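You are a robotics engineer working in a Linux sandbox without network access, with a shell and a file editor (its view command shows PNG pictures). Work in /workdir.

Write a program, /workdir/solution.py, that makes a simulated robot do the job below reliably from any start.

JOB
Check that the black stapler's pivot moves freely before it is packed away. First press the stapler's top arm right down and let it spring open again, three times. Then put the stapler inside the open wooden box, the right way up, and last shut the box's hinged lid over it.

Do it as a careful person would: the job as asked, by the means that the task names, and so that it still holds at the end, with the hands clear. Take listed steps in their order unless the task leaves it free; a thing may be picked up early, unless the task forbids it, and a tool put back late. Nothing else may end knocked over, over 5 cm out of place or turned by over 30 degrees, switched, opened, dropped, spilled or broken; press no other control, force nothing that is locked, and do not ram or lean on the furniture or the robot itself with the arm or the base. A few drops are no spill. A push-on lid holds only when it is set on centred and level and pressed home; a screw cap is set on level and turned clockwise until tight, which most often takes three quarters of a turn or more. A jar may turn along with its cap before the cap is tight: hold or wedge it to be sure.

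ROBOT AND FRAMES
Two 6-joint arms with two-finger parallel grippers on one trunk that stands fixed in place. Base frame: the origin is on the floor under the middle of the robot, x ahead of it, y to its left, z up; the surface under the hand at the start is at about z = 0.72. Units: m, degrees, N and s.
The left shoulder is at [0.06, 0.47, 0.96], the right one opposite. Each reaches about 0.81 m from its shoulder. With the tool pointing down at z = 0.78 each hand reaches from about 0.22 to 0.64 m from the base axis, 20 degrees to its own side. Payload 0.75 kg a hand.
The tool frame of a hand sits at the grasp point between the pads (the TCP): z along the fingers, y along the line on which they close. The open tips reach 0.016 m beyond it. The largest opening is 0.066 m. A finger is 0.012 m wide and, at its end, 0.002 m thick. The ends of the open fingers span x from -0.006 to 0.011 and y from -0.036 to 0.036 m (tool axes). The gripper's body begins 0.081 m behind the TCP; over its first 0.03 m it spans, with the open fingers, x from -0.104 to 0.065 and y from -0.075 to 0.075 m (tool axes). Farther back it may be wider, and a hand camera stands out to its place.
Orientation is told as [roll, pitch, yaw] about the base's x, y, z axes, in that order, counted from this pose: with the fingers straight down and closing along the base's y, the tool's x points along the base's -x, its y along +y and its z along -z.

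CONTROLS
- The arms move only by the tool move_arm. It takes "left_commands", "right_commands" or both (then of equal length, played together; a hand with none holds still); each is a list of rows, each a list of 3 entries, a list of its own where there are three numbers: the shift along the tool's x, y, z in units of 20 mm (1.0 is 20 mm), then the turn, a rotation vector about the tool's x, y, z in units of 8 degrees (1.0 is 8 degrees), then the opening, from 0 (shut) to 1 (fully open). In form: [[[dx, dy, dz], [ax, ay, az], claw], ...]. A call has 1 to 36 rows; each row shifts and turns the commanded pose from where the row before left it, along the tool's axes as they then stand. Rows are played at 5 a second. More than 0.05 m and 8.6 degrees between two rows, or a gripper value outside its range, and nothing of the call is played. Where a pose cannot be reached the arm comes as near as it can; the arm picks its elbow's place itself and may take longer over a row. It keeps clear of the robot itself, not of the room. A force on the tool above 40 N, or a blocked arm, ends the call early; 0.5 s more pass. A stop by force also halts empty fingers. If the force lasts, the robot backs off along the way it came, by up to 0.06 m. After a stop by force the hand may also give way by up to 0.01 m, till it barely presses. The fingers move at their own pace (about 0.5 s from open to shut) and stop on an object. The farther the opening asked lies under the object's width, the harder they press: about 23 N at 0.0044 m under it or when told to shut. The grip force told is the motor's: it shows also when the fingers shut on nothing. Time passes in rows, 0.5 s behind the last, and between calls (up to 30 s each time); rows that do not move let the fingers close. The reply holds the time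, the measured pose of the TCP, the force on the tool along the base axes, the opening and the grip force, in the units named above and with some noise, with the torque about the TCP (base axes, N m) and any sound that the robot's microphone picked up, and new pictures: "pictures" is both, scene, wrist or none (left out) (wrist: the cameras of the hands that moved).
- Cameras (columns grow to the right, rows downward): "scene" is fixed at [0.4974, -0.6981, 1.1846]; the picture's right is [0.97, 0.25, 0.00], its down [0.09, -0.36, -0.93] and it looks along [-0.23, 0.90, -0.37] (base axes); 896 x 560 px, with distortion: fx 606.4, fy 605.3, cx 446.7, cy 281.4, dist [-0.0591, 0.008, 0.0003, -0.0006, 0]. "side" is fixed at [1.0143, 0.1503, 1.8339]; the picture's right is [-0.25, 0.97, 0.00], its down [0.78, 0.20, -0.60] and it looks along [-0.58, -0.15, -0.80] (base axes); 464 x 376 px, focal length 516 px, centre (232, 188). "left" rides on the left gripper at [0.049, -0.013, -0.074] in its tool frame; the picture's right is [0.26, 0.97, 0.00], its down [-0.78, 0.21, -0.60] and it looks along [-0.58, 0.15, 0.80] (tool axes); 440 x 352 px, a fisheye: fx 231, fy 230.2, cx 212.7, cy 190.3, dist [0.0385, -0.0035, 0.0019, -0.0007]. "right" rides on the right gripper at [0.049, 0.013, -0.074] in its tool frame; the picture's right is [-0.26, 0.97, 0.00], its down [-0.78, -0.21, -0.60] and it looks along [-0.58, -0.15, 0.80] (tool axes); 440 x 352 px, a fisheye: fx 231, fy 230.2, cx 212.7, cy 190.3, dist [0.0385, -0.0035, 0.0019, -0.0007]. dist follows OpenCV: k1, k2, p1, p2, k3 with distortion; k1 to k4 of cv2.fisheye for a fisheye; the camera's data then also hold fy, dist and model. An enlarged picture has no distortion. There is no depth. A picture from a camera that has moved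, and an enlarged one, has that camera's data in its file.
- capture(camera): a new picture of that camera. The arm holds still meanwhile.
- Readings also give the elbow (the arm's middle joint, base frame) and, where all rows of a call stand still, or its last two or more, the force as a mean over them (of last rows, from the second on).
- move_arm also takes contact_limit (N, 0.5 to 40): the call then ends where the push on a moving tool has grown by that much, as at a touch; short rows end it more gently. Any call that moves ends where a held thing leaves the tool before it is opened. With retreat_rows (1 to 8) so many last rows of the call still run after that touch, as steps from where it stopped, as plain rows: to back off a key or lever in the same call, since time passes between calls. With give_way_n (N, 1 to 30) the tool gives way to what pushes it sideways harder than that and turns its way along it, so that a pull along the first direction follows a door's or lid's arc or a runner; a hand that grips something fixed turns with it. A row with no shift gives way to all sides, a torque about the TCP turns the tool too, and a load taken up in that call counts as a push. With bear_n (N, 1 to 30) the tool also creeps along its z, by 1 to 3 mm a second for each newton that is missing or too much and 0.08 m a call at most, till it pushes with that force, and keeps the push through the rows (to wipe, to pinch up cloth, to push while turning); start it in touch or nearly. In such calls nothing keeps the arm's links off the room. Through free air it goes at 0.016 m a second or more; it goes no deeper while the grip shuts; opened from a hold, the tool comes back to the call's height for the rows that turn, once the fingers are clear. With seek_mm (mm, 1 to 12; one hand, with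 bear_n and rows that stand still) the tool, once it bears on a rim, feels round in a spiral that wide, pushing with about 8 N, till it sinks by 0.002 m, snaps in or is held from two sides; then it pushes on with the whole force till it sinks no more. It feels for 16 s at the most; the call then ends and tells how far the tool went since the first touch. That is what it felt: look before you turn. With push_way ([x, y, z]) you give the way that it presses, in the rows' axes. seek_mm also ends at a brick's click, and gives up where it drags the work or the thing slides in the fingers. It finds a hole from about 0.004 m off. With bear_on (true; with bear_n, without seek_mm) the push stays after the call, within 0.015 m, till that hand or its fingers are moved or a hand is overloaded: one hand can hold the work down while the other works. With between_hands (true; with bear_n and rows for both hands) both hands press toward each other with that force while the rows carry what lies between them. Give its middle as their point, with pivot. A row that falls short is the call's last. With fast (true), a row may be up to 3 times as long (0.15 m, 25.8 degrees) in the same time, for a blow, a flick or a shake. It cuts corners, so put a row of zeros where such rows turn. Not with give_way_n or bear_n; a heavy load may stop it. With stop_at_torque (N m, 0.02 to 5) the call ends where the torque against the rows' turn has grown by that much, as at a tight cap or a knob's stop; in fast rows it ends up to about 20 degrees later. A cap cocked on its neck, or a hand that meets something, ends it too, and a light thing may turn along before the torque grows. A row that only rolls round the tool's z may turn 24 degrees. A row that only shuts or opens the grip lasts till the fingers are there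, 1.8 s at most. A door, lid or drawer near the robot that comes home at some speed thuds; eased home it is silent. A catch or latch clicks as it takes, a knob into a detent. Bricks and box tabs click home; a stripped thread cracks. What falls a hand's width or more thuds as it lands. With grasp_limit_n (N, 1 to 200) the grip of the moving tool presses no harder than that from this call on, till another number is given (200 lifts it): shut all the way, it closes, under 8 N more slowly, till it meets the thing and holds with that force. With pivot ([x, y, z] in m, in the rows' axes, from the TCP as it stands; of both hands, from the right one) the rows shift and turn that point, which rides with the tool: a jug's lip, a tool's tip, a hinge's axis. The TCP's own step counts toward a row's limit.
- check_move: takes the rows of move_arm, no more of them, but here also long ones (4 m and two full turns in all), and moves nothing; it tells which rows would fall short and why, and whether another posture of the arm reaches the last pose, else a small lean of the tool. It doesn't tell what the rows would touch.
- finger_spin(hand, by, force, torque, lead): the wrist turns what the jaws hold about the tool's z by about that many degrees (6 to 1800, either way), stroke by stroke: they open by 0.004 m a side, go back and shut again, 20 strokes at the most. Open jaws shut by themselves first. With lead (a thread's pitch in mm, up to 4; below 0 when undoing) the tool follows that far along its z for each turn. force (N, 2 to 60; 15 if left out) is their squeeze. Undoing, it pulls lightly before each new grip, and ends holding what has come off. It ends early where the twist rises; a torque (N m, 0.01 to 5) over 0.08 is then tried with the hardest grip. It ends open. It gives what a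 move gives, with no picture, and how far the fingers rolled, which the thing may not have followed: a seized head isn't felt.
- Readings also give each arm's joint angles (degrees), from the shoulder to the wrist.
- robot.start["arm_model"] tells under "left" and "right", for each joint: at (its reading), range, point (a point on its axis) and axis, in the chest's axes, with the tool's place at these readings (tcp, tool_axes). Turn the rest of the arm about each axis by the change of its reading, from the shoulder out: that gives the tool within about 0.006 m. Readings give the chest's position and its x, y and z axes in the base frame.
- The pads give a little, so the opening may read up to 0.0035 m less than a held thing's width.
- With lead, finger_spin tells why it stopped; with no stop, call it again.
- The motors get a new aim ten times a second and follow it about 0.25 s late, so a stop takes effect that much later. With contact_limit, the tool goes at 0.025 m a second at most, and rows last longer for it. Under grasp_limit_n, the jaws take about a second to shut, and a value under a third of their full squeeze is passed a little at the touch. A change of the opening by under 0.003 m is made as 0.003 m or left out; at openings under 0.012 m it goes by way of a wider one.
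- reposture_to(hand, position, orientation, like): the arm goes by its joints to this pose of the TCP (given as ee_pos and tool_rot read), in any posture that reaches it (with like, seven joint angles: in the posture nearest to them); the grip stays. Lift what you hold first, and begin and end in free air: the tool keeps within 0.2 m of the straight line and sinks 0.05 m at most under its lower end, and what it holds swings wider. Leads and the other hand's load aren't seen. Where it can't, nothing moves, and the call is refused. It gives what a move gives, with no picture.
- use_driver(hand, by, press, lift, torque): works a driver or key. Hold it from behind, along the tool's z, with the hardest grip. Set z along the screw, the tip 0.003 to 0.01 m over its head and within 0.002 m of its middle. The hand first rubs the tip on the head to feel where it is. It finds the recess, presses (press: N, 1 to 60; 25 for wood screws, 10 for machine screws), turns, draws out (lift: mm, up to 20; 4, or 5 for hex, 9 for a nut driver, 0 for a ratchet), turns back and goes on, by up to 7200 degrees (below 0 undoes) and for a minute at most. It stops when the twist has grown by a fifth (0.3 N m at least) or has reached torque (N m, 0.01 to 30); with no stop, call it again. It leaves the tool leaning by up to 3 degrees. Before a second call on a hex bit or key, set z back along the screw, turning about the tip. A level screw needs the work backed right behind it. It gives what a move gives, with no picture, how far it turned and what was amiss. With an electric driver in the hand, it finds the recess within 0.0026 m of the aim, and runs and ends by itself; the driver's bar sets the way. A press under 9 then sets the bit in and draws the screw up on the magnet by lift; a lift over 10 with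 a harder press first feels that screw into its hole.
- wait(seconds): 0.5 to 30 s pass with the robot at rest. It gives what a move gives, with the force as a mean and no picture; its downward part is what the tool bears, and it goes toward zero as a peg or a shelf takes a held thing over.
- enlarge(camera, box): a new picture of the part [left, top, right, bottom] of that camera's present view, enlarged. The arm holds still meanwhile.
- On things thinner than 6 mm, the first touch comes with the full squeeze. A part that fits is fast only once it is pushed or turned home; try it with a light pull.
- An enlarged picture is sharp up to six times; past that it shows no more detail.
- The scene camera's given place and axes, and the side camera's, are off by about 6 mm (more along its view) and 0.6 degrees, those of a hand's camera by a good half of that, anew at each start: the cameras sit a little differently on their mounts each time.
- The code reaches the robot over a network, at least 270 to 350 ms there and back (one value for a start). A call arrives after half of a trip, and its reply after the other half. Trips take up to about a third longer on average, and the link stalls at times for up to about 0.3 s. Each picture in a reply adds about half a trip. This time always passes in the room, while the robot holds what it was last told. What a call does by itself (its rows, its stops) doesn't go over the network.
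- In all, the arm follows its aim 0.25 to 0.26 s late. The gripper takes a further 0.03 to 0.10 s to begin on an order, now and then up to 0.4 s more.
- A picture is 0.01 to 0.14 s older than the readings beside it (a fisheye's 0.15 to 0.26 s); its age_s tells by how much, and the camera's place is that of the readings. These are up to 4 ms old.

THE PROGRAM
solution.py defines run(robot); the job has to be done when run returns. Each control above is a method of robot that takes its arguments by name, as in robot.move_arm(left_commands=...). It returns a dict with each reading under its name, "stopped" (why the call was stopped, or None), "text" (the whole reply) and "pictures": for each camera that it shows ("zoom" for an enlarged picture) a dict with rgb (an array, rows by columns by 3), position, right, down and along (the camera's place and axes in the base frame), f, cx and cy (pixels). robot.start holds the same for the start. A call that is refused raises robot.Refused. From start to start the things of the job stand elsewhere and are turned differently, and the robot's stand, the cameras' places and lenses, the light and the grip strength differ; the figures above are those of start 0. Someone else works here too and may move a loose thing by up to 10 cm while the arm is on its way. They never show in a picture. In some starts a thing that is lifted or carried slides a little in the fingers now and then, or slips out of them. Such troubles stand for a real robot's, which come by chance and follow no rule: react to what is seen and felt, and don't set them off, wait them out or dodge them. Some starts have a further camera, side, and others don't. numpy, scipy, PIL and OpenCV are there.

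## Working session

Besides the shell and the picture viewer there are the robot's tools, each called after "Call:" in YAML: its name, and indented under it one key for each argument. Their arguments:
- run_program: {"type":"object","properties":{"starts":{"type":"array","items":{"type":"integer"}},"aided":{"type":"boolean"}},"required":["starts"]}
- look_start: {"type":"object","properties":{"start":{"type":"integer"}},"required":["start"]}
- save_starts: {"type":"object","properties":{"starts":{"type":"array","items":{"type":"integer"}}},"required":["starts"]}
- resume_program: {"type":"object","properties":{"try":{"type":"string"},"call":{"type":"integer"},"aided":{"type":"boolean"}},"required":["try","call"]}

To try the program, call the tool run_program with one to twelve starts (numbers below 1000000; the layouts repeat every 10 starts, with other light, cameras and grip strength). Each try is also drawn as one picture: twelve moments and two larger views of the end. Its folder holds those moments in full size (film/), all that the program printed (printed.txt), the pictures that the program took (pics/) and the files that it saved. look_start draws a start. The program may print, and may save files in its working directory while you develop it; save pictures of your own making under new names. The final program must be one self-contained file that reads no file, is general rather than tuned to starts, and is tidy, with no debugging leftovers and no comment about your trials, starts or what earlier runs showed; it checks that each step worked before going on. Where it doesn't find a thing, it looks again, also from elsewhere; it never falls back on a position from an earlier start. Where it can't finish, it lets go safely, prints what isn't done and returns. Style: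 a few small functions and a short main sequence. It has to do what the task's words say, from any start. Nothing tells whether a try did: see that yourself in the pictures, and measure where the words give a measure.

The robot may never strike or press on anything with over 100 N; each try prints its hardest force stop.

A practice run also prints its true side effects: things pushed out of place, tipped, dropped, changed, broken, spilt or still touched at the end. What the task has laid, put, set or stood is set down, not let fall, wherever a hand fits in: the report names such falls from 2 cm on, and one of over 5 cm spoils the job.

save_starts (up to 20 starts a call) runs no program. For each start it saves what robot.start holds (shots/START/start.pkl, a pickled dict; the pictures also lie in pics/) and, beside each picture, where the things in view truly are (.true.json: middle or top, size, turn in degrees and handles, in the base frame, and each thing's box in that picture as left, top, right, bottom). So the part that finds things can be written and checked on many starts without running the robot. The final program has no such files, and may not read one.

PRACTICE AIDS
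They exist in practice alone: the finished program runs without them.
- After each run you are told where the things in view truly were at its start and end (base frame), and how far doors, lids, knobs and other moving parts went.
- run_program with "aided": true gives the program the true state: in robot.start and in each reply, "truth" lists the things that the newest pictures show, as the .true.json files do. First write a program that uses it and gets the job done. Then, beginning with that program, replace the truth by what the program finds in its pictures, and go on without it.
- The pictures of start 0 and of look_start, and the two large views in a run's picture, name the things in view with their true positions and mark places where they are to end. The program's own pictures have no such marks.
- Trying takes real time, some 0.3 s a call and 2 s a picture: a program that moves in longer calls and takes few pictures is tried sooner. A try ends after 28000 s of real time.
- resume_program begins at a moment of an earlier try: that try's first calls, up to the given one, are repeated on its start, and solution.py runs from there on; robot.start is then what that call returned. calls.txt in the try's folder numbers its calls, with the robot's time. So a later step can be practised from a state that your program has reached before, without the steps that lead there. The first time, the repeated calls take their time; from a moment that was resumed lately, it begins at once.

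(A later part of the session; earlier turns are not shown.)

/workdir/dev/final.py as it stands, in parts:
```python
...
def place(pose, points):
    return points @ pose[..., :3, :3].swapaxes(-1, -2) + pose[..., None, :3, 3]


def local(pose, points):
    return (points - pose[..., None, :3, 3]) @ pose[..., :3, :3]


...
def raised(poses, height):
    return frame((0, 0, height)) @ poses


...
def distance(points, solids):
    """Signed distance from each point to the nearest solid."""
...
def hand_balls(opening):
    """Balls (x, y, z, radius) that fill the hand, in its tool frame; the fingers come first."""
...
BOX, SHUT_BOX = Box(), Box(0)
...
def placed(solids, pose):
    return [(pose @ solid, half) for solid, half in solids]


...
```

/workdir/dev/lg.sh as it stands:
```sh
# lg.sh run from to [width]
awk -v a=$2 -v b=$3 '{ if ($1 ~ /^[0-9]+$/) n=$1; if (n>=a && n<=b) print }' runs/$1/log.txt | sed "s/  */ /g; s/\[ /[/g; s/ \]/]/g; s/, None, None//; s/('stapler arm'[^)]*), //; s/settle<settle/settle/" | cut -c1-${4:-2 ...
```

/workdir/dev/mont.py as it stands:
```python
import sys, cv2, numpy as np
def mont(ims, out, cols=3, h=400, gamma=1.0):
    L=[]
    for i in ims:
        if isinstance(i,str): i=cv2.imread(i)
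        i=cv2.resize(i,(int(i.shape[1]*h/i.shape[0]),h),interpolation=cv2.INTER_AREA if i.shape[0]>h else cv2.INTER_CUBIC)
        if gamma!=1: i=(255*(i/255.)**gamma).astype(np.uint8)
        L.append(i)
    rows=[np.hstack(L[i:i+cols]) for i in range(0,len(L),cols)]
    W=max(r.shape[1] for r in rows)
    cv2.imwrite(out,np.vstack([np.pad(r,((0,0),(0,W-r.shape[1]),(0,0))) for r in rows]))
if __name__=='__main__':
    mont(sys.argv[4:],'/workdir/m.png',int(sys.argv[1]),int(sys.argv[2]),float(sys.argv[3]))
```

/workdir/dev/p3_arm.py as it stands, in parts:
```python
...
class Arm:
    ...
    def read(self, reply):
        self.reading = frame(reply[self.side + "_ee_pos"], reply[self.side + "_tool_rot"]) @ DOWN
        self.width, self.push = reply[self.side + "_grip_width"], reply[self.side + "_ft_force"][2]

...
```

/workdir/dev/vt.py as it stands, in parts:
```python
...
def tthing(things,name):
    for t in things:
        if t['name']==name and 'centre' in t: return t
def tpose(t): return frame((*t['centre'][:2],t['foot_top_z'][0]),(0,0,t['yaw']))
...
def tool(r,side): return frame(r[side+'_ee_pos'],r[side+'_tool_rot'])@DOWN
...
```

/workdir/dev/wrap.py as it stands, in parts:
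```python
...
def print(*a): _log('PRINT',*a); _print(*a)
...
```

Call:
run_program:
  starts: [36,40,43,46,50,56]
  aided: true

```text
start 36: the program ran to its end; ended at 239 s after 146 calls; force stops 0; side effects: none; picture: runs/018_start36/film.png
truly, at the start (base frame, m): stapler arm middle [0.362, 0.127, 0.761], turned to -0.0 degrees (shut 0.0, open 9.0); stapler middle [0.362, 0.129, 0.736], turned -96.0 degrees; block box top [0.561, -0.072, 0.726], turned -57.0 degrees; block box lid middle [0.511, 0.005, 0.858], turned to 104.0 degrees (shut 0.0, open 104.0); block box middle [0.561, -0.072, 0.754], turned -57.0 degrees
truly, at the end (base frame, m): stapler arm middle [0.567, -0.073, 0.767], turned to -0.0 degrees (shut 0.0, open 9.0); stapler middle [0.568, -0.072, 0.742], turned -139.0 degrees; block box lid middle [0.562, -0.074, 0.792], turned to -0.0 degrees (shut 0.0, open 104.0)
truly, parts that move: stapler arm turns from 0 (shut) to 9 (open) degrees: -0 at the start, -0 to 9 on the way, -0 at the end; block box lid turns from 0 (shut) to 104 (open) degrees: 104 at the start, -0 to 104 on the way, -0 at the end

start 40: the program ran to its end; ended at 276 s after 188 calls; force stops 0; side effects: none; picture: runs/018_start40/film.png
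truly, at the start (base frame, m): stapler arm middle [0.323, 0.076, 0.761], turned to -0.0 degrees (shut 0.0, open 9.0); stapler middle [0.322, 0.076, 0.736], turned 26.0 degrees; block box top [0.52, -0.011, 0.726], turned -67.0 degrees; block box lid middle [0.485, 0.073, 0.858], turned to 104.0 degrees (shut 0.0, open 104.0); block box middle [0.52, -0.011, 0.754], turned -67.0 degrees; eraser middle [0.432, 0.291, 0.726], turned -135.0 degrees; USB cable connector middle [0.487, -0.336, 0.723], turned -135.0 degrees; USB cable connector middle [0.563, -0.328, 0.723], turned 45.0 degrees; USB cable middle [0.566, -0.339, 0.722]
truly, at the end (base frame, m): stapler arm middle [0.537, -0.009, 0.767], turned to -0.0 degrees (shut 0.0, open 9.0); stapler middle [0.535, -0.01, 0.742], turned 31.0 degrees; block box lid middle [0.534, -0.015, 0.792], turned to -0.0 degrees (shut 0.0, open 104.0); eraser middle [0.432, 0.291, 0.726], turned -135.0 degrees; USB cable connector middle [0.487, -0.336, 0.723], turned -135.0 degrees; USB cable connector middle [0.563, -0.328, 0.723], turned 45.0 degrees; USB cable middle [0.566, -0.339, 0.722]
truly, parts that move: stapler arm turns from 0 (shut) to 9 (open) degrees: -0 at the start, -0 to 9 on the way, -0 at the end; block box lid turns from 0 (shut) to 104 (open) degrees: 104 at the start, -0 to 104 on the way, -0 at the end
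test_pivot: the stapler's arm was not felt to go right down

start 43: the program ran to its end; ended at 206 s after 142 calls; force stops 0; side effects: none; picture: runs/018_start43/film.png
truly, at the start (base frame, m): stapler arm middle [0.29, 0.184, 0.761], turned to -0.0 degrees (shut 0.0, open 9.0); stapler middle [0.289, 0.183, 0.736], turned 32.0 degrees; block box top [0.601, 0.086, 0.726], turned -104.0 degrees; block box lid middle [0.623, 0.176, 0.858], turned to 104.0 degrees (shut 0.0, open 104.0); eraser middle [0.448, 0.378, 0.726], turned -135.0 degrees; block box middle [0.601, 0.086, 0.754], turned -104.0 degrees
truly, at the end (base frame, m): stapler arm middle [0.598, 0.078, 0.767], turned to -0.0 degrees (shut 0.0, open 9.0); stapler middle [0.599, 0.078, 0.742], turned 174.0 degrees; block box top [0.601, 0.086, 0.726], turned -104.0 degrees; block box lid middle [0.601, 0.085, 0.792], turned to -0.0 degrees (shut 0.0, open 104.0); eraser middle [0.448, 0.378, 0.726], turned -135.0 degrees; USB cable connector middle [0.452, -0.301, 0.723], turned -135.0 degrees; USB cable connector middle [0.528, -0.293, 0.723], turned 45.0 degrees; USB cable middle [0.53, -0.304, 0.722]
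truly, parts that move: stapler arm turns from 0 (shut) to 9 (open) degrees: -0 at the start, -0 to 9 on the way, -0 at the end; block box lid turns from 0 (shut) to 104 (open) degrees: 104 at the start, -0 to 104 on the way, -0 at the end

start 46: the program ran to its end; ended at 224 s after 151 calls; force stops 0; side effects: none; picture: runs/018_start46/film.png
truly, at the start (base frame, m): stapler arm middle [0.362, 0.127, 0.761], turned to -0.0 degrees (shut 0.0, open 9.0); stapler middle [0.362, 0.129, 0.736], turned -96.0 degrees; block box top [0.561, -0.072, 0.726], turned -57.0 degrees; block box lid middle [0.511, 0.005, 0.858], turned to 104.0 degrees (shut 0.0, open 104.0); block box middle [0.561, -0.072, 0.754], turned -57.0 degrees; eraser middle [0.522, 0.327, 0.726], turned -135.0 degrees
truly, at the end (base frame, m): stapler arm middle [0.559, -0.075, 0.767], turned to -0.0 degrees (shut 0.0, open 9.0); block box lid middle [0.563, -0.074, 0.792], turned to -0.0 degrees (shut 0.0, open 104.0); eraser middle [0.522, 0.327, 0.726], turned -135.0 degrees
truly, parts that move: stapler arm turns from 0 (shut) to 9 (open) degrees: -0 at the start, -0 to 9 on the way, -0 at the end; block box lid turns from 0 (shut) to 104 (open) degrees: 104 at the start, -0 to 104 on the way, -0 at the end

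start 50: the program ran to its end; ended at 451 s after 233 calls; force stops 0; side effects: block box was pushed out of place; picture: runs/018_start50/film.png
truly, at the start (base frame, m): stapler arm middle [0.323, 0.076, 0.761], turned to -0.0 degrees (shut 0.0, open 9.0); stapler middle [0.322, 0.076, 0.736], turned 26.0 degrees; block box top [0.52, -0.011, 0.726], turned -67.0 degrees; block box lid middle [0.485, 0.073, 0.858], turned to 104.0 degrees (shut 0.0, open 104.0); eraser middle [0.432, 0.291, 0.726], turned -135.0 degrees; block box middle [0.52, -0.011, 0.754], turned -67.0 degrees; USB cable connector middle [0.487, -0.336, 0.723], turned -135.0 degrees; USB cable connector middle [0.563, -0.328, 0.723], turned 45.0 degrees
truly, at the end (base frame, m): stapler arm middle [0.326, -0.127, 0.761], turned to -0.0 degrees (shut 0.0, open 9.0); stapler middle [0.325, -0.126, 0.736], turned -62.0 degrees; block box lid middle [0.552, -0.059, 0.792], turned to -0.0 degrees (shut 0.0, open 104.0); eraser middle [0.432, 0.291, 0.726], turned -135.0 degrees; USB cable connector middle [0.487, -0.336, 0.723], turned -135.0 degrees
truly, parts that move: stapler arm turns from 0 (shut) to 9 (open) degrees: -0 at the start, -0 to 9 on the way, -0 at the end; block box lid turns from 0 (shut) to 104 (open) degrees: 104 at the start, -0 to 104 on the way, -0 at the end
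test_pivot: the stapler is not where it was
pack_stapler: the right hand met something
pack_stapler: the right hand met something
pack_stapler: the box is not to be seen
pack_stapler: the box is not to be found
Not done: put it in the box; shut the lid

start 56: the program ran to its end; ended at 216 s after 149 calls; force stops 0; side effects: none; picture: runs/018_start56/film.png
truly, at the start (base frame, m): stapler arm middle [0.362, 0.127, 0.761], turned to -0.0 degrees (shut 0.0, open 9.0); stapler middle [0.362, 0.129, 0.736], turned -96.0 degrees; block box top [0.561, -0.072, 0.726], turned -57.0 degrees; block box lid middle [0.511, 0.005, 0.858], turned to 104.0 degrees (shut 0.0, open 104.0); block box middle [0.561, -0.072, 0.754], turned -57.0 degrees; eraser middle [0.522, 0.327, 0.726], turned -135.0 degrees
truly, at the end (base frame, m): stapler arm middle [0.565, -0.078, 0.767], turned to -0.0 degrees (shut 0.0, open 9.0); stapler middle [0.566, -0.077, 0.742], turned -131.0 degrees; block box lid middle [0.563, -0.074, 0.792], turned to -0.0 degrees (shut 0.0, open 104.0); eraser middle [0.522, 0.327, 0.726], turned -135.0 degrees
truly, parts that move: stapler arm turns from 0 (shut) to 9 (open) degrees: -0 at the start, -0 to 9 on the way, -0 at the end; block box lid turns from 0 (shut) to 104 (open) degrees: 104 at the start, -0 to 104 on the way, -0 at the end
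```

```bash
cd /workdir; grep -n PRINT runs/018_start50/log.txt; sh dev/lg.sh 018_start50 0 400 210 | grep -v "settled" | awk '/take_hold|pick_up/{f=1} f' | grep -v "feel<" | head -75
```

```text
18:PRINT test_pivot: the stapler is not where it was
124:PRINT pack_stapler: the right hand met something
144:PRINT pack_stapler: the right hand met something
176:PRINT pack_stapler: the box is not to be seen
190:PRINT pack_stapler: the box is not to be found
216:PRINT Not done: put it in the box; shut the lid
173 t=274 r lift<pick_up at [0.3718 0.0412 0.8473] lag [-4.7 -5.5 -26.6 -2.6 1.2 0.4] F [-0.1, -1.3, -12.0] w 0.035 span 0.526 
 truth [('stapler', [0.384, 0.038, 0.817], 16.0, 2), ('block box', [0.528, -0.017, 0.754], -65.0, 0)]
176 SEE stapler [0.383 0.0415 0.7968 -3.6 0.5 14.9] [0.56 0.68 0.76] [52 21 76] ev 56 others [] [-1. 2.3 -0.8 1.6 -1.4 0.7 -5.9]
 !! heard: thud
177 t=284 r travel<hover at [0.5214 -0.0136 0.8682] lag [-2.1 -3.4 -1.8 -0.2 0.4 -0.2] F [-16.4, -19.9, -1.0] w 0.035 span 0.563 
 truth [('stapler', [0.526, -0.012, 0.833], 29.0, 11), ('block box', [0.551, -0.058, 0.754], -49.0, 0)]
PRINT pack_stapler: the box is not to be seen
182 t=303 r travel<park at [0.2005 -0.283 1.0614] lag [0.4 -1. 1.4 -0.3 -0. 0.1] F [7.2, 8.3, 5.1] w 0.035 span 0.378 
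185 t=314 l travel<view at [0.3574 0.0574 1.0067] lag [-1. 2.9 6.7 -0.3 -0.6 0.1] F [1.3, -1.0, 5.1] w 0.0658 span 0.532 
 truth [('stapler', [0.211, -0.281, 1.024], 179.0, 39), ('block box', [0.551, -0.058, 0.754], -49.0, 0)]
189 t=330 l travel<view at [0.3692 0.3199 1.0004] lag [-0.8 0.6 0.5 -0. 0.2 -0.1] F [9.1, -4.2, 3.9] w 0.0658 span 0.422 
 truth [('stapler', [0.211, -0.281, 1.024], 179.0, 39)]
193 t=348 l travel<view at [0.2297 0.0857 1.0072] lag [-0.7 2.1 7.2 -0.5 -0.7 0.] F [1.7, -1.8, 6.5] w 0.0658 span 0.452 
 truth [('stapler', [0.211, -0.281, 1.025], 179.0, 39), ('block box', [0.551, -0.058, 0.754], -49.0, 0)]
197 t=363 l travel<view at [0.2402 -0.0924 1.0061] lag [0.2 1.7 6.1 -0.1 -1.1 0.2] F [0.2, -2.0, 4.8] w 0.0658 span 0.6 
 truth [('stapler', [0.21, -0.281, 1.025], 179.0, 39), ('block box', [0.551, -0.058, 0.754], -49.0, 0)]
201 t=376 l travel<view at [0.4217 0.2499 0.9986] lag [1.7 -0.1 -1.4 0.1 0.4 -0.4] F [9.2, -7.2, 3.7] w 0.0658 span 0.456 
 truth [('stapler', [0.21, -0.281, 1.025], 179.0, 39), ('block box', [0.551, -0.058, 0.754], -49.0, 0)]
205 t=388 l travel<view at [0.3799 0.0639 1.0068] lag [-1. 2.4 6.8 -0. -0.2 0.1] F [-2.1, 3.8, 3.0] w 0.0658 span 0.54 
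 truth [('stapler', [0.21, -0.281, 1.026], 179.0, 39), ('block box', [0.551, -0.058, 0.754], -49.0, 0)]
PRINT pack_stapler: the box is not to be found
 truth [('stapler', [0.21, -0.281, 1.026], 178.0, 39), ('block box', [0.551, -0.058, 0.754], -49.0, 0)]
212 t=416 l travel<park at [0.2997 0.2823 1.0582] lag [-0.3 0.3 -1.7 0.4 0.4 -0.4] F [10.9, -9.3, 5.6] w 0.0658 span 0.428 
213 t=423 r travel<put_on_table at [0.3236 -0.1115 0.8583] lag [-0.1 -1.1 2.9 0.2 0. -0.3] F [-1.9, -5.1, 1.9] w 0.035 span 0.496 
 truth [('stapler', [0.326, -0.12, 0.813], -60.0, 6), ('block box', [0.551, -0.058, 0.754], -49.0, 0)]
216 SEE stapler [0.3276 -0.1137 0.7956 2. 7.8 -58.3] [0.73 0.33 0.71] [56 98 95] ev 60 others [] [-2.2 -1.4 -2. 1.8 -0.8 0.4 -3.4]
217 t=426 r settle at [0.3227 -0.1099 0.8429] lag [-0.4 -1.7 0.4 0.3 0.1 -0.] F [-7.2, -17.0, -0.5] w 0.035 span 0.513 
218 t=428 r settle at [0.323 -0.1097 0.833] lag [-0.4 -2.1 3.5 0.1 0.2 0.1] F [-5.3, -12.1, 1.5] w 0.035 span 0.514 
219 t=429 r settle at [0.3233 -0.1083 0.8204] lag [-0.1 -1.2 3.8 0.2 -0. -0.1] F [-3.8, -9.9, 1.7] w 0.035 span 0.514 
220 t=430 r settle at [0.3236 -0.1079 0.807] lag [0.4 0.2 3.3 0.1 -0. -0.] F [-1.9, -4.3, 1.9] w 0.035 span 0.515 
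221 t=431 r settle at [0.3234 -0.1073 0.8022] lag [0.7 2.2 3.8 0.5 -0. 0.2] F [1.8, 5.0, 2.1] w 0.035 span 0.514 
 truth [('stapler', [0.326, -0.126, 0.737], -62.0, 1), ('block box', [0.551, -0.058, 0.754], -49.0, 0)]
SQUEEZE [(1.5), (None, 1, [0.72, 0.755])]
230 t=441 r grip<_grip at [0.3226 -0.1106 0.7785] lag [0.3 0.9 4.6 0.4 -0.2 -0.] F [-3.7, -8.4, 3.1] w 0.045 span 0.513 
231 t=444 r lift<release at [0.3206 -0.1142 0.8729] lag [-2. -3.7 -12.7 -1.5 0.3 -0.1] F [-0.8, -2.9, -7.9] w 0.045 span 0.517 
232 t=445 r grip<_grip at [0.321 -0.1134 0.8758] lag [-1.6 -2.9 -9.8 -1.6 0.3 -0.2] F [-1.8, -4.5, -5.8] w 0.066 span 0.518 
233 t=451 r travel<park at [0.1992 -0.2821 1.0607] lag [-0.9 -0. 0.7 -0. 0. 0.3] F [4.8, 9.3, 5.5] w 0.066 span 0.386 
PRINT Not done: put it in the box; shut the lid
mem 456 cpu 118
```

View /workdir/runs/018_start50/film.png

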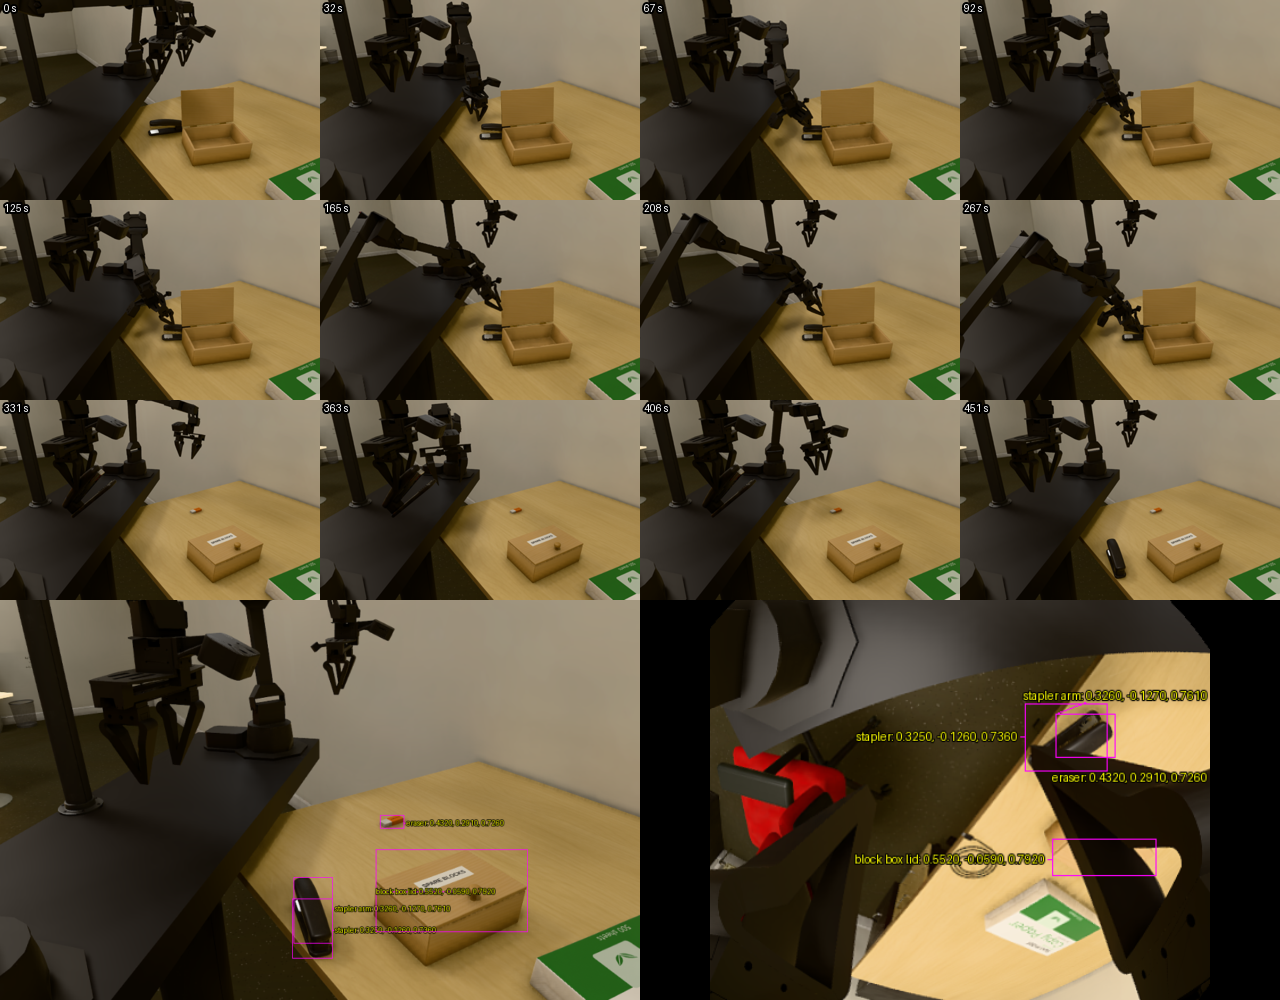

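```bash
cd /workdir; sh dev/lg.sh 018_start50 108 173 200 | grep -v "settled" ; echo; grep -n "truth" runs/018_start40/log.txt | sed "s/('stapler arm'[^)]*), //" | cut -c1-140 | tail -9; grep -n "travel\|lift<pick" runs/018_start40/log.txt | tail -7 | cut -c1-120
```

```text
108 SEE stapler [0.3877 0.0465 0.72 -0. -0. 14.] [0.73 0.72 0.7] [83 96 126] ev 125 others [] [-0.7 -0.7 3.2 -1.7 1.2 0. -3.1]
109 t=157 l travel<park at [0.2998 0.2814 1.059] lag [-0.2 -0.6 -0.9 0.7 0.2 -0.2] F [11.6, -8.6, 6.5] w 0.0658 span 0.429 
111 t=166 r travel<hover at [0.3741 0.0449 0.8607] lag [0.9 2. 8.9 0.8 -0.3 -0.2] F [-0.1, 3.6, 4.8] w 0.066 span 0.53 
 truth [('stapler', [0.389, 0.043, 0.736], 14.0, 0), ('block box', [0.52, -0.011, 0.754], -67.0, 0)]
114 SEE stapler [0.3905 0.0484 0.72 -0. -0. 13.9] [0.72 0.68 0.59] [84 85 80] ev 90 others [] [-0.4 1.1 -0.1 0.8 -0.1 -0.1 -6.]
115 t=170 r settle at [0.3759 0.0455 0.8474] lag [0.8 2.7 8.6 0.5 -0.5 -0.1] F [1.3, 4.9, 5.7] w 0.066 span 0.528 
116 t=171 r settle at [0.3763 0.0459 0.8341] lag [1.1 3.7 8.3 0.5 -0.4 0.2] F [0.9, 4.3, 5.3] w 0.066 span 0.528 
117 t=172 r settle at [0.3761 0.0435 0.8212] lag [1.3 2.4 8.5 0.6 -0.3 -0.1] F [1.4, 5.7, 4.4] w 0.066 span 0.525 
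118 t=173 r settle at [0.376 0.0437 0.81] lag [1.3 1.3 6.7 0.4 -0.1 -0.2] F [-1.7, -2.7, 4.2] w 0.066 span 0.525 
 truth [('stapler', [0.389, 0.043, 0.736], 14.0, 0), ('block box', [0.52, -0.011, 0.754], -67.0, 0)]
121 SEE stapler [0.39 0.0483 0.72 -0. -0. 13.3] [0.69 0.64 0.49] [68 78 105] ev 72 others [(17, 209)] [-0.4 1.1 -0.1 0.8 -0.1 -0.1 -6.]
122 t=179 r grip<_grip at [0.3769 0.0433 0.809] lag [2.2 0.9 5.7 0.2 -0.3 -0.1] F [-4.2, -10.6, 4.6] w 0.058 span 0.525 
123 t=180 r settle at [0.377 0.0432 0.8017] lag [3.8 -0.8 11.3 0.2 -0.7 -0.2] F [-7.9, -17.0, 11.0] w 0.0585 span 0.525 
124 t=182 r settle at [0.376 0.0501 0.8014] lag [4.3 4.5 24.1 0.8 -1.7 0.3] F [-10.8, -16.9, 17.2] w 0.0585 span 0.528 
PRINT pack_stapler: the right hand met something
125 t=183 r grip<_grip at [0.3753 0.0511 0.8014] lag [3.6 5.5 24.1 0.9 -1.7 0.3] F [-8.9, -16.6, 16.4] w 0.0585 span 0.528 
126 t=186 r lift<withdraw at [0.3751 0.0464 0.8696] lag [-0.2 -4.7 -22.4 -1.8 0.6 -0.1] F [0.6, -3.0, -7.8] w 0.058 span 0.534 
128 t=195 r travel<park at [0.1996 -0.2813 1.0613] lag [-0.4 0.7 1.3 0.1 -0.1 0.2] F [6.8, 7.7, 6.8] w 0.058 span 0.38 
130 SEE box [0.5249 -0.0093 0.72 0. 0. -67.7] [0.68 0.72] [290 185] ev 187 others []
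130 SEE stapler [0.3925 0.0437 0.72 -0. -0. 14.4] [0.73 0.74] [86 96] ev 78 others []
130 SEE stapler [0.3924 0.0438 0.72 -0. -0. 14.4] [0.73 0.74] [85 95] ev 78 others [(29, 151)]
132 t=207 r travel<hover at [0.3776 0.0419 0.86] lag [-0.3 1.8 8.2 0.7 -0.4 -0.1] F [-0.5, 1.3, 4.3] w 0.066 span 0.524 
 truth [('stapler', [0.389, 0.043, 0.736], 14.0, 0), ('block box', [0.522, -0.009, 0.754], -68.0, 0)]
135 SEE stapler [0.3917 0.0464 0.72 -0. -0. 14.1] [0.73 0.71 0.62] [85 84 77] ev 94 others [] [-0.5 1.6 -0.9 0.8 -0.3 0. -9.4]
136 t=211 r settle at [0.3784 0.0406 0.8441] lag [0.9 -0.4 5.3 0.1 -0.5 -0.1] F [-2.9, -4.1, 3.3] w 0.066 span 0.524 
137 t=212 r settle at [0.378 0.0437 0.8331] lag [1.6 0.5 7.3 0.5 -0.2 -0.2] F [0.6, 1.7, 4.9] w 0.066 span 0.524 
138 t=213 r settle at [0.3788 0.0435 0.8216] lag [3.2 1.2 8.9 0.5 -0.2 -0.2] F [1.7, 3.8, 4.0] w 0.066 span 0.524 
139 t=214 r settle at [0.3775 0.0428 0.812] lag [3.5 1.2 9.1 0.4 -0.3 -0.1] F [1.5, 3.8, 4.6] w 0.066 span 0.522 
 truth [('stapler', [0.389, 0.043, 0.736], 14.0, 0), ('block box', [0.522, -0.009, 0.754], -68.0, 0)]
142 SEE stapler [0.3914 0.0474 0.72 -0. -0. 13.7] [0.71 0.66 0.53] [69 78 96] ev 78 others [] [-0.6 1.9 -0.7 1.3 -0.7 0.2 -8.8]
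143 t=219 r grip<_grip at [0.3766 0.0423 0.8099] lag [2.2 1.1 7. 0.3 -0.1 -0.1] F [-0.5, -3.7, 3.9] w 0.058 span 0.522 
144 t=220 r settle at [0.3774 0.043 0.7997] lag [2.6 0.2 9.7 0.4 -0.3 -0.3] F [-5.7, -9.7, 7.6] w 0.0582 span 0.522 
145 t=222 r settle at [0.3784 0.0462 0.7993] lag [4.1 2.6 22.3 0.7 -1.4 -0.1] F [-10.1, -19.0, 18.3] w 0.0588 span 0.523 
PRINT pack_stapler: the right hand met something
146 t=223 r grip<_grip at [0.3785 0.0471 0.7995] lag [4.2 3.5 22.5 0.7 -1.5 0.] F [-9.9, -16.7, 18.3] w 0.0588 span 0.524 
147 t=226 r lift<withdraw at [0.3778 0.0435 0.8714] lag [-0.7 -3.6 -20.7 -2. 1. -0.2] F [-0.1, -3.0, -8.1] w 0.058 span 0.532 
149 t=235 r travel<park at [0.2006 -0.2816 1.0607] lag [0.6 0.4 0.8 -0. -0.1 0.] F [5.6, 9.7, 5.2] w 0.058 span 0.379 
151 SEE box [0.5276 -0.007 0.72 0. 0. -68.4] [0.68 0.72] [290 185] ev 187 others []
151 SEE stapler [0.393 0.0442 0.72 -0. -0. 14.9] [0.73 0.74] [89 95] ev 80 others []
151 SEE stapler [0.3929 0.0443 0.72 -0. -0. 15.] [0.72 0.74] [89 95] ev 79 others [(29, 151)]
153 t=247 r travel<hover at [0.3776 0.0429 0.8606] lag [-0.9 2.5 8.9 0.6 -0.1 0.] F [2.1, 4.4, 5.1] w 0.066 span 0.522 
 truth [('stapler', [0.389, 0.044, 0.736], 15.0, 0), ('block box', [0.524, -0.007, 0.754], -69.0, 0)]
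156 SEE stapler [0.3918 0.0465 0.72 -0. -0. 14.5] [0.74 0.72 0.6] [86 85 81] ev 97 others [] [-0.7 1.8 -0.9 1.2 -0.8 0.3 -10.3]
157 t=251 r settle at [0.3788 0.0401 0.8451] lag [0.5 -0.2 6.3 0.3 -0.2 0.1] F [-1.4, -5.4, 3.1] w 0.066 span 0.522 
158 t=252 r settle at [0.3774 0.0409 0.8286] lag [0.6 -2. 2.8 -0.4 0. -0.2] F [-6.4, -17.1, 4.2] w 0.066 span 0.523 
159 t=254 r settle at [0.379 0.0457 0.8198] lag [2.3 1. 7. 0.1 -0.4 -0.2] F [-0.3, 0.5, 4.7] w 0.066 span 0.523 
160 t=255 r settle at [0.3773 0.0449 0.8127] lag [2.3 3. 7.9 0.5 -0.5 -0.1] F [1.1, 4.9, 4.9] w 0.066 span 0.521 
 truth [('stapler', [0.389, 0.044, 0.736], 15.0, 0), ('block box', [0.524, -0.007, 0.754], -69.0, 0)]
163 SEE stapler [0.3917 0.0481 0.72 -0. -0. 14.] [0.7 0.67 0.54] [72 78 98] ev 80 others [(39, 152)] [-0.7 1.9 -0.4 1.4 -1.3 0.7 -8.3]
164 t=260 r grip<_grip at [0.3778 0.0436 0.8107] lag [2.1 1.9 5.9 0.3 -0.3 -0.1] F [0.3, 0.6, 4.4] w 0.058 span 0.521 
165 t=261 r settle at [0.3772 0.0422 0.7969] lag [2.1 -0.4 5. 0.3 -0.1 -0.1] F [-5.8, -15.0, 4.2] w 0.058 span 0.521 
166 t=262 r settle at [0.3774 0.0436 0.7832] lag [2.2 -1.4 4.3 -0.1 0. -0.2] F [-4.1, -11.5, 6.3] w 0.058 span 0.523 
167 t=264 r settle at [0.377 0.0434 0.7706] lag [1.9 -2.6 4.7 -0.4 0. -0.2] F [-4.3, -11.9, 5.6] w 0.058 span 0.523 
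168 t=265 r settle at [0.3773 0.045 0.7663] lag [2. -2.2 4.2 -0.1 -0.2 -0.4] F [-3.1, -5.9, 4.4] w 0.058 span 0.523 
169 t=266 r grip<_grip at [0.3764 0.0466 0.7668] lag [1.1 -0.6 4.7 0.1 -0.3 -0.1] F [-5.1, -10.5, 5.1] w 0.035 span 0.523 
 truth [('stapler', [0.389, 0.043, 0.736], 15.0, 1), ('block box', [0.525, -0.007, 0.754], -69.0, 0)]
172 SEE stapler [0.3882 0.0491 0.72 0. -0. 14.4] [0.63 0.52 0.46] [40 46 91] ev 36 others [(-10, 21), (34, 1), (27, 152)] [-0.7 1.9 -0.4 1.4 -1.3 0.7 -8.3]
173 t=274 r lift<pick_up at [0.3718 0.0412 0.8473] lag [-4.7 -5.5 -26.6 -2.6 1.2 0.4] F [-0.1, -1.3, -12.0] w 0.035 span 0.526 
 truth [('stapler', [0.384, 0.038, 0.817], 16.0, 2), ('block box', [0.528, -0.017, 0.754], -65.0, 0)]

127:   truth [('stapler', [0.332, 0.02, 0.736], 9.0, 0), ('block box', [0.522, -0.012, 0.754], -67.0, 0)]
130:   truth [('stapler', [0.332, 0.02, 0.736], 9.0, 0), ('block box', [0.522, -0.012, 0.754], -67.0, 0)]
137:   truth [('stapler', [0.332, 0.02, 0.736], 9.0, 0), ('block box', [0.522, -0.012, 0.754], -67.0, 0)]
146:   truth [('stapler', [0.334, 0.019, 0.737], 9.0, 3), ('block box', [0.522, -0.012, 0.754], -66.0, 0)]
149:   truth [('stapler', [0.327, 0.012, 0.817], 10.0, 5), ('block box', [0.533, -0.013, 0.754], -65.0, 0)]
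152:   truth [('stapler', [0.516, -0.011, 0.833], 40.0, 8), ('block box', [0.533, -0.013, 0.754], -65.0, 0)]
172:   truth [('stapler', [0.535, -0.01, 0.743], 31.0, 1), ('block box', [0.533, -0.013, 0.754], -65.0, 0)]
177:   truth [('stapler', [0.535, -0.01, 0.742], 31.0, 0), ('block box', [0.533, -0.013, 0.754], -65.0, 0)]
181:   truth [('stapler', [0.535, -0.01, 0.742], 31.0, 0), ('block box', [0.533, -0.013, 0.754], -65.0, 0)]
98: 93 t=132 r travel<hover at [0.2821 0.0195 0.8774] lag [ 0.5  0.2 -2.6 -0.2 -0.3  0.2] F [0.0, 4.1, 0.5] w 0.0657 spa
126:120 t=164 r travel<hover at [0.2809 0.0236 0.8824] lag [-0.9  3.7  2.4  0.  -0.5  0.2] F [2.6, 10.4, 3.5] w 0.0659 s
129:124 t=174 r travel<hover at [0.3161 0.0299 0.8591] lag [ 1.3  2.3  7.2  0.4 -0.5 -0.3] F [0.9, 4.2, 4.6] w 0.0659 sp
148:144 t=200 r lift<pick_up at [0.3171 0.0164 0.8461] lag [ -2.9  -5.7 -26.4  -2.4   1.2   0. ] F [-0.6, -1.4, -12.1] w
151:148 t=210 r travel<hover at [ 0.5087 -0.0106  0.861 ] lag [-3.  -0.8 -3.  -0.4  0.8 -0. ] F [-18.2, -18.6, -0.3] w 0
180:174 t=247 r travel<hover at [0.4003 0.0369 0.9582] lag [ 1.7 -0.1 -7.5 -0.7  0.6  0. ] F [9.4, 15.0, 3.8] w 0.0655 s
193:186 t=275 r travel<park at [ 0.3017 -0.2805  1.0603] lag [1.7 1.5 0.4 0.1 0.6 0. ] F [8.7, 7.3, 5.3] w 0.0647 span 0
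```

```bash
cd /workdir; export OMP_NUM_THREADS=1 OPENBLAS_NUM_THREADS=1; cat > dev/t23.py <<'E'
exec(open('/workdir/dev/vt.py').read())
for run,calls in (('018_start50',(114,121,135,142,163,172,176)),('018_start40',(127,134,143,147))):
    P,PL=pickle.load(open(f'runs/{run}/log.pkl','rb'))
    for n,r in P:
        if n in calls or (run[-2:]=='40' and 124<n<150 and 'right' in r['pictures']):
            t=r['truth']; t=t.get('things',t) if isinstance(t,dict) else t
            if not tthing(t,'block box'): continue
            X=tpose(tthing(t,'block box')); T=tool(r,'right'); hb=hand_balls(r['right_grip_width'])
            out=[]
            for dz in(-.04,-.02,-.01,0,.02,.04,.08):
                g=distance(place(raised(T,dz),hb[:,:3]),placed(BOX.lid,X))-hb[:,3]; out.append(round(g.min()*1000))
                if dz==0: b=hb[g.argmin()]; c=local(X,place(T,b[None,:3]))[0]
            print(run,n,T[:3,3].round(3),np.round(r['right_tool_rot']),'gap',out,'ball',b.round(3),'in box',c.round(3))
E
python3 dev/t23.py; python3 dev/see.py 018_start50 c119,c120,c170,c171,c174,c175 3 400
```

```text
Traceback (most recent call last):
  File "/workdir/dev/t23.py", line 8, in <module>
    X=tpose(tthing(t,'block box')); T=tool(r,'right'); hb=hand_balls(r['right_grip_width'])
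                                      ~~~~^^^^^^^^^^^
  File "<string>", line 15, in tool
KeyError: 'right_ee_pos'
```

View /workdir/m.png

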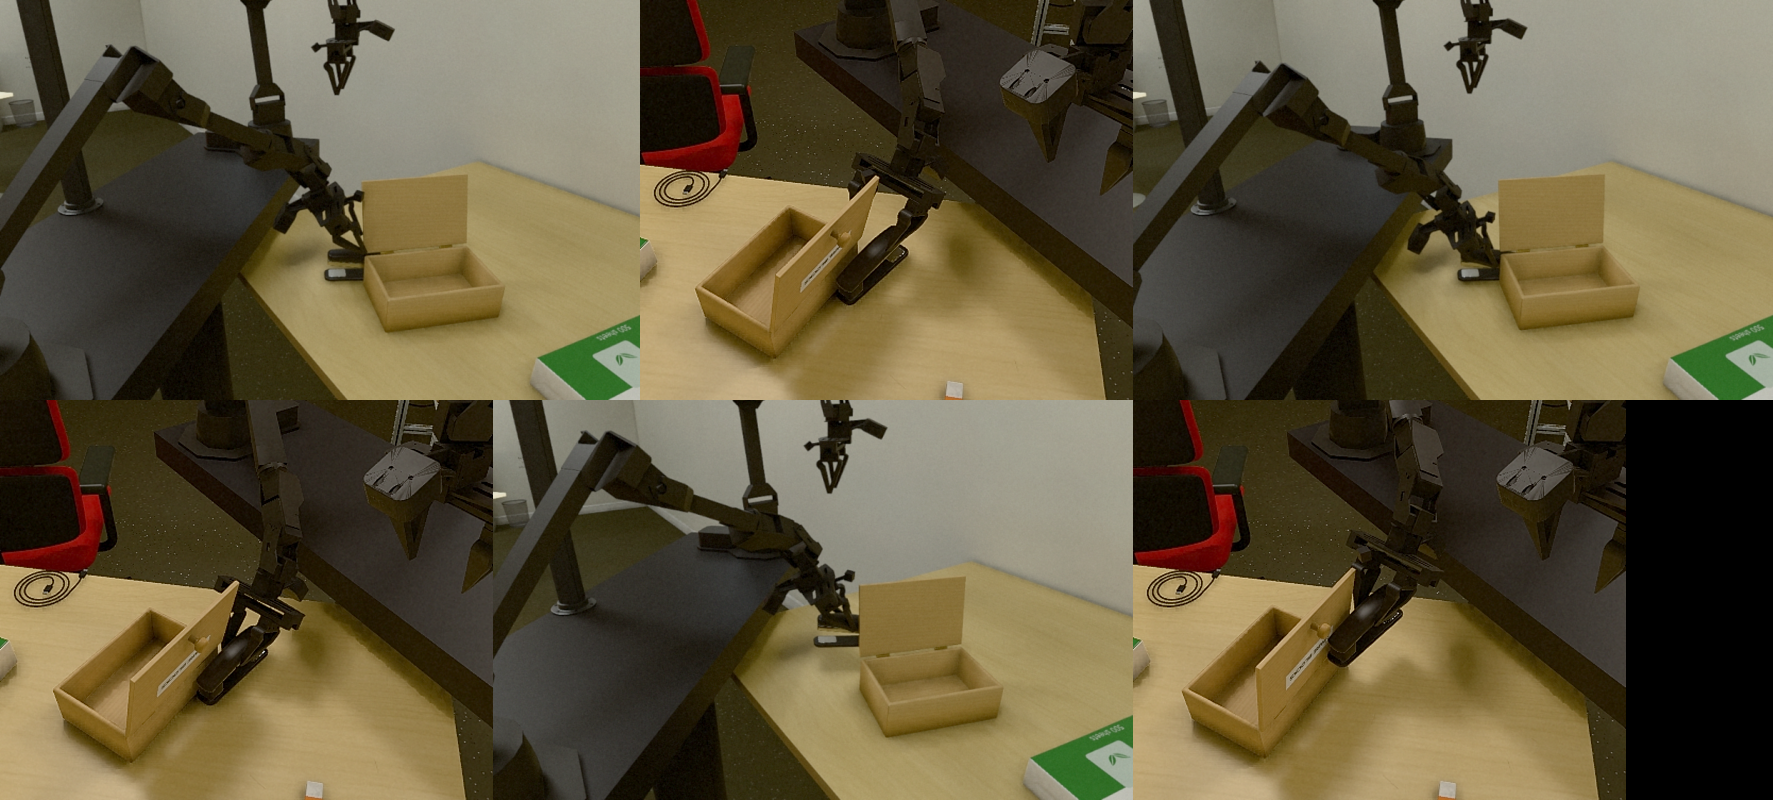

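```bash
cd /workdir; ls dev; wc -l dev/p*.py; cat dev/p1_geometry.py
```

```text
bad.pkl
base.py
build.sh
e1.py
e2.py
e3.py
ed.py
final.py
lg.sh
log.txt
mont.py
old1
p1_geometry.py
p2_vision.py
p3_arm.py
p4_plan.py
p5_job.py
see.py
shape.py
shape2.py
t1.py
t10.py
t11.py
t12.py
t13.py
t14.py
t15.py
t16.py
t17.py
t18.py
t19.py
t2.py
t20.py
t21.py
t22.py
t23.py
t3.py
t4.py
t5.py
t6.py
t7.py
t8.py
t9.py
vt.py
wrap.py
x.py
x_noside.py
x_skip.py
x_squeeze.py
zs.py
  133 dev/p1_geometry.py
  318 dev/p2_vision.py
  190 dev/p3_arm.py
  149 dev/p4_plan.py
  356 dev/p5_job.py
 1146 total
"""Work the stapler's arm three times, put the stapler in the box and shut the lid.

Stapler and box are found by matching their outlines to the pictures. Every look
through a hand camera also tells how far that hand truly is from its readings,
and the next moves are corrected by it. Poses are 4x4 matrices in the base frame.
"""
import contextlib
import itertools

import cv2
import numpy as np
from scipy.spatial.transform import Rotation

TABLE = 0.72
CLUTTER = TABLE + 0.05  # other things on the table stay under this height
DEG = np.pi / 180
RANDOM = np.random.default_rng(0)


class Trouble(Exception):
    """A step did not go as planned, and may be tried again."""


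class Shifted(Trouble):
    """A thing was found elsewhere than expected."""


class Impasse(Exception):
    """The job cannot go on."""


# ---------------------------------------------------------------- geometry

def frame(position=(0, 0, 0), turn=(0, 0, 0)):
    """Pose(s) from a position and [roll, pitch, yaw] in degrees."""
    position, turn = np.broadcast_arrays(np.asarray(position, float), np.asarray(turn, float))
    pose = np.tile(np.eye(4), position.shape[:-1] + (1, 1))
    rotation = Rotation.from_euler("xyz", turn.reshape(-1, 3).copy(), degrees=True)
    pose[..., :3, :3] = rotation.as_matrix().reshape(position.shape + (3,))
    pose[..., :3, 3] = position
    return pose


def twist(motion, centre):
    """Pose(s) that turn by motion[:3] about centre and shift by motion[3:]."""
    pose = np.tile(np.eye(4), motion.shape[:-1] + (1, 1))
    pose[..., :3, :3] = Rotation.from_rotvec(motion[..., :3].reshape(-1, 3)).as_matrix().reshape(pose[..., :3, :3].shape)
    pose[..., :3, 3] = centre - (pose[..., :3, :3] @ centre[..., None])[..., 0] + motion[..., 3:]
    return pose


def untwist(pose, centre):
    return np.r_[Rotation.from_matrix(pose[:3, :3]).as_rotvec(), place(pose, centre[None])[0] - centre]


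def place(pose, points):
    return points @ pose[..., :3, :3].swapaxes(-1, -2) + pose[..., None, :3, 3]


def local(pose, points):
    return (points - pose[..., None, :3, 3]) @ pose[..., :3, :3]


def length(vectors):
    return np.linalg.norm(vectors, axis=-1)


def unit(vectors):
    return vectors / (length(vectors)[..., None] + 1e-12)


def angle(first, second):
    return np.arccos(np.clip(np.sum(first * second, axis=-1), -1, 1)) / DEG


def raised(poses, height):
    return frame((0, 0, height)) @ poses


def grid(*axes):
    return np.array(list(itertools.product(*axes)), float)


def cuboid(low, high, pose=np.eye(4)):
    """A solid, as the pose of its middle and its half sizes."""
    low, high = np.array(low), np.array(high)
    return pose @ frame((low + high) / 2), (high - low) / 2


def hidden(points, eye, solids):
    """Which points lie behind one of the solids, seen from eye."""
    result = np.zeros(len(points), bool)
    for pose, half in solids:
        start, core = local(pose, points), half - 0.0007
        ray = local(pose, eye[None]) - start + 1e-9
        a, b = (-core - start) / ray, (core - start) / ray
        enter, leave = np.minimum(a, b).max(1), np.maximum(a, b).min(1)
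        result |= (enter < leave) & (leave > 0) & (enter < 1)
    return result


def distance(points, solids):
    """Signed distance from each point to the nearest solid."""
    nearest = np.ones(points.shape[:-1])
    for pose, half in solids:
        gap = np.abs(local(pose, points)) - half
        outside = np.linalg.norm(np.maximum(gap, 0), axis=-1)
        nearest = np.minimum(nearest, outside + np.minimum(gap.max(-1), 0))
    return nearest


UP = np.array([0.0, 0, 1])
DOWN = frame(turn=(0, 180, 0))
SHELF = cuboid((-0.22, -0.62, 0.78), (0.168, 0.62, 0.833))
HAND_EYE = np.array([(0.049, 0, -0.074)])
OPEN, FINGER_BALLS = 0.066, 28


def hand_balls(opening):
    """Balls (x, y, z, radius) that fill the hand, in its tool frame; the fingers come first."""
    balls = []
    for side, depth in itertools.product((-1, 1), (0, 0.008, 0.018, 0.03, 0.044, 0.058, 0.072)):
        radius = min(0.002 + 0.17 * depth, 0.011)
        spread = np.interp(depth, (0, 0.058, 0.072), (0.004, 0.018, 0.012))
        y = side * (opening / 2 + 0.08 * depth + radius)
        balls += [(0.002 - 0.05 * depth + x, y, 0.015 - depth, radius) for x in (-spread, spread)]
    balls += [(x, y, -0.08, 0.017) for x in (-0.016, 0.012) for y in np.linspace(-0.06, 0.06, 7)]
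    balls += [(0.052, y, -0.078, 0.014) for y in (-0.012, 0.012)]
    balls += [(-0.094, 0, -0.118, 0.03), (-0.05, 0, -0.125, 0.02)]
    balls += [(0, 0, z, 0.035) for z in (-0.115, -0.155, -0.2)]
    return np.array(balls)
```

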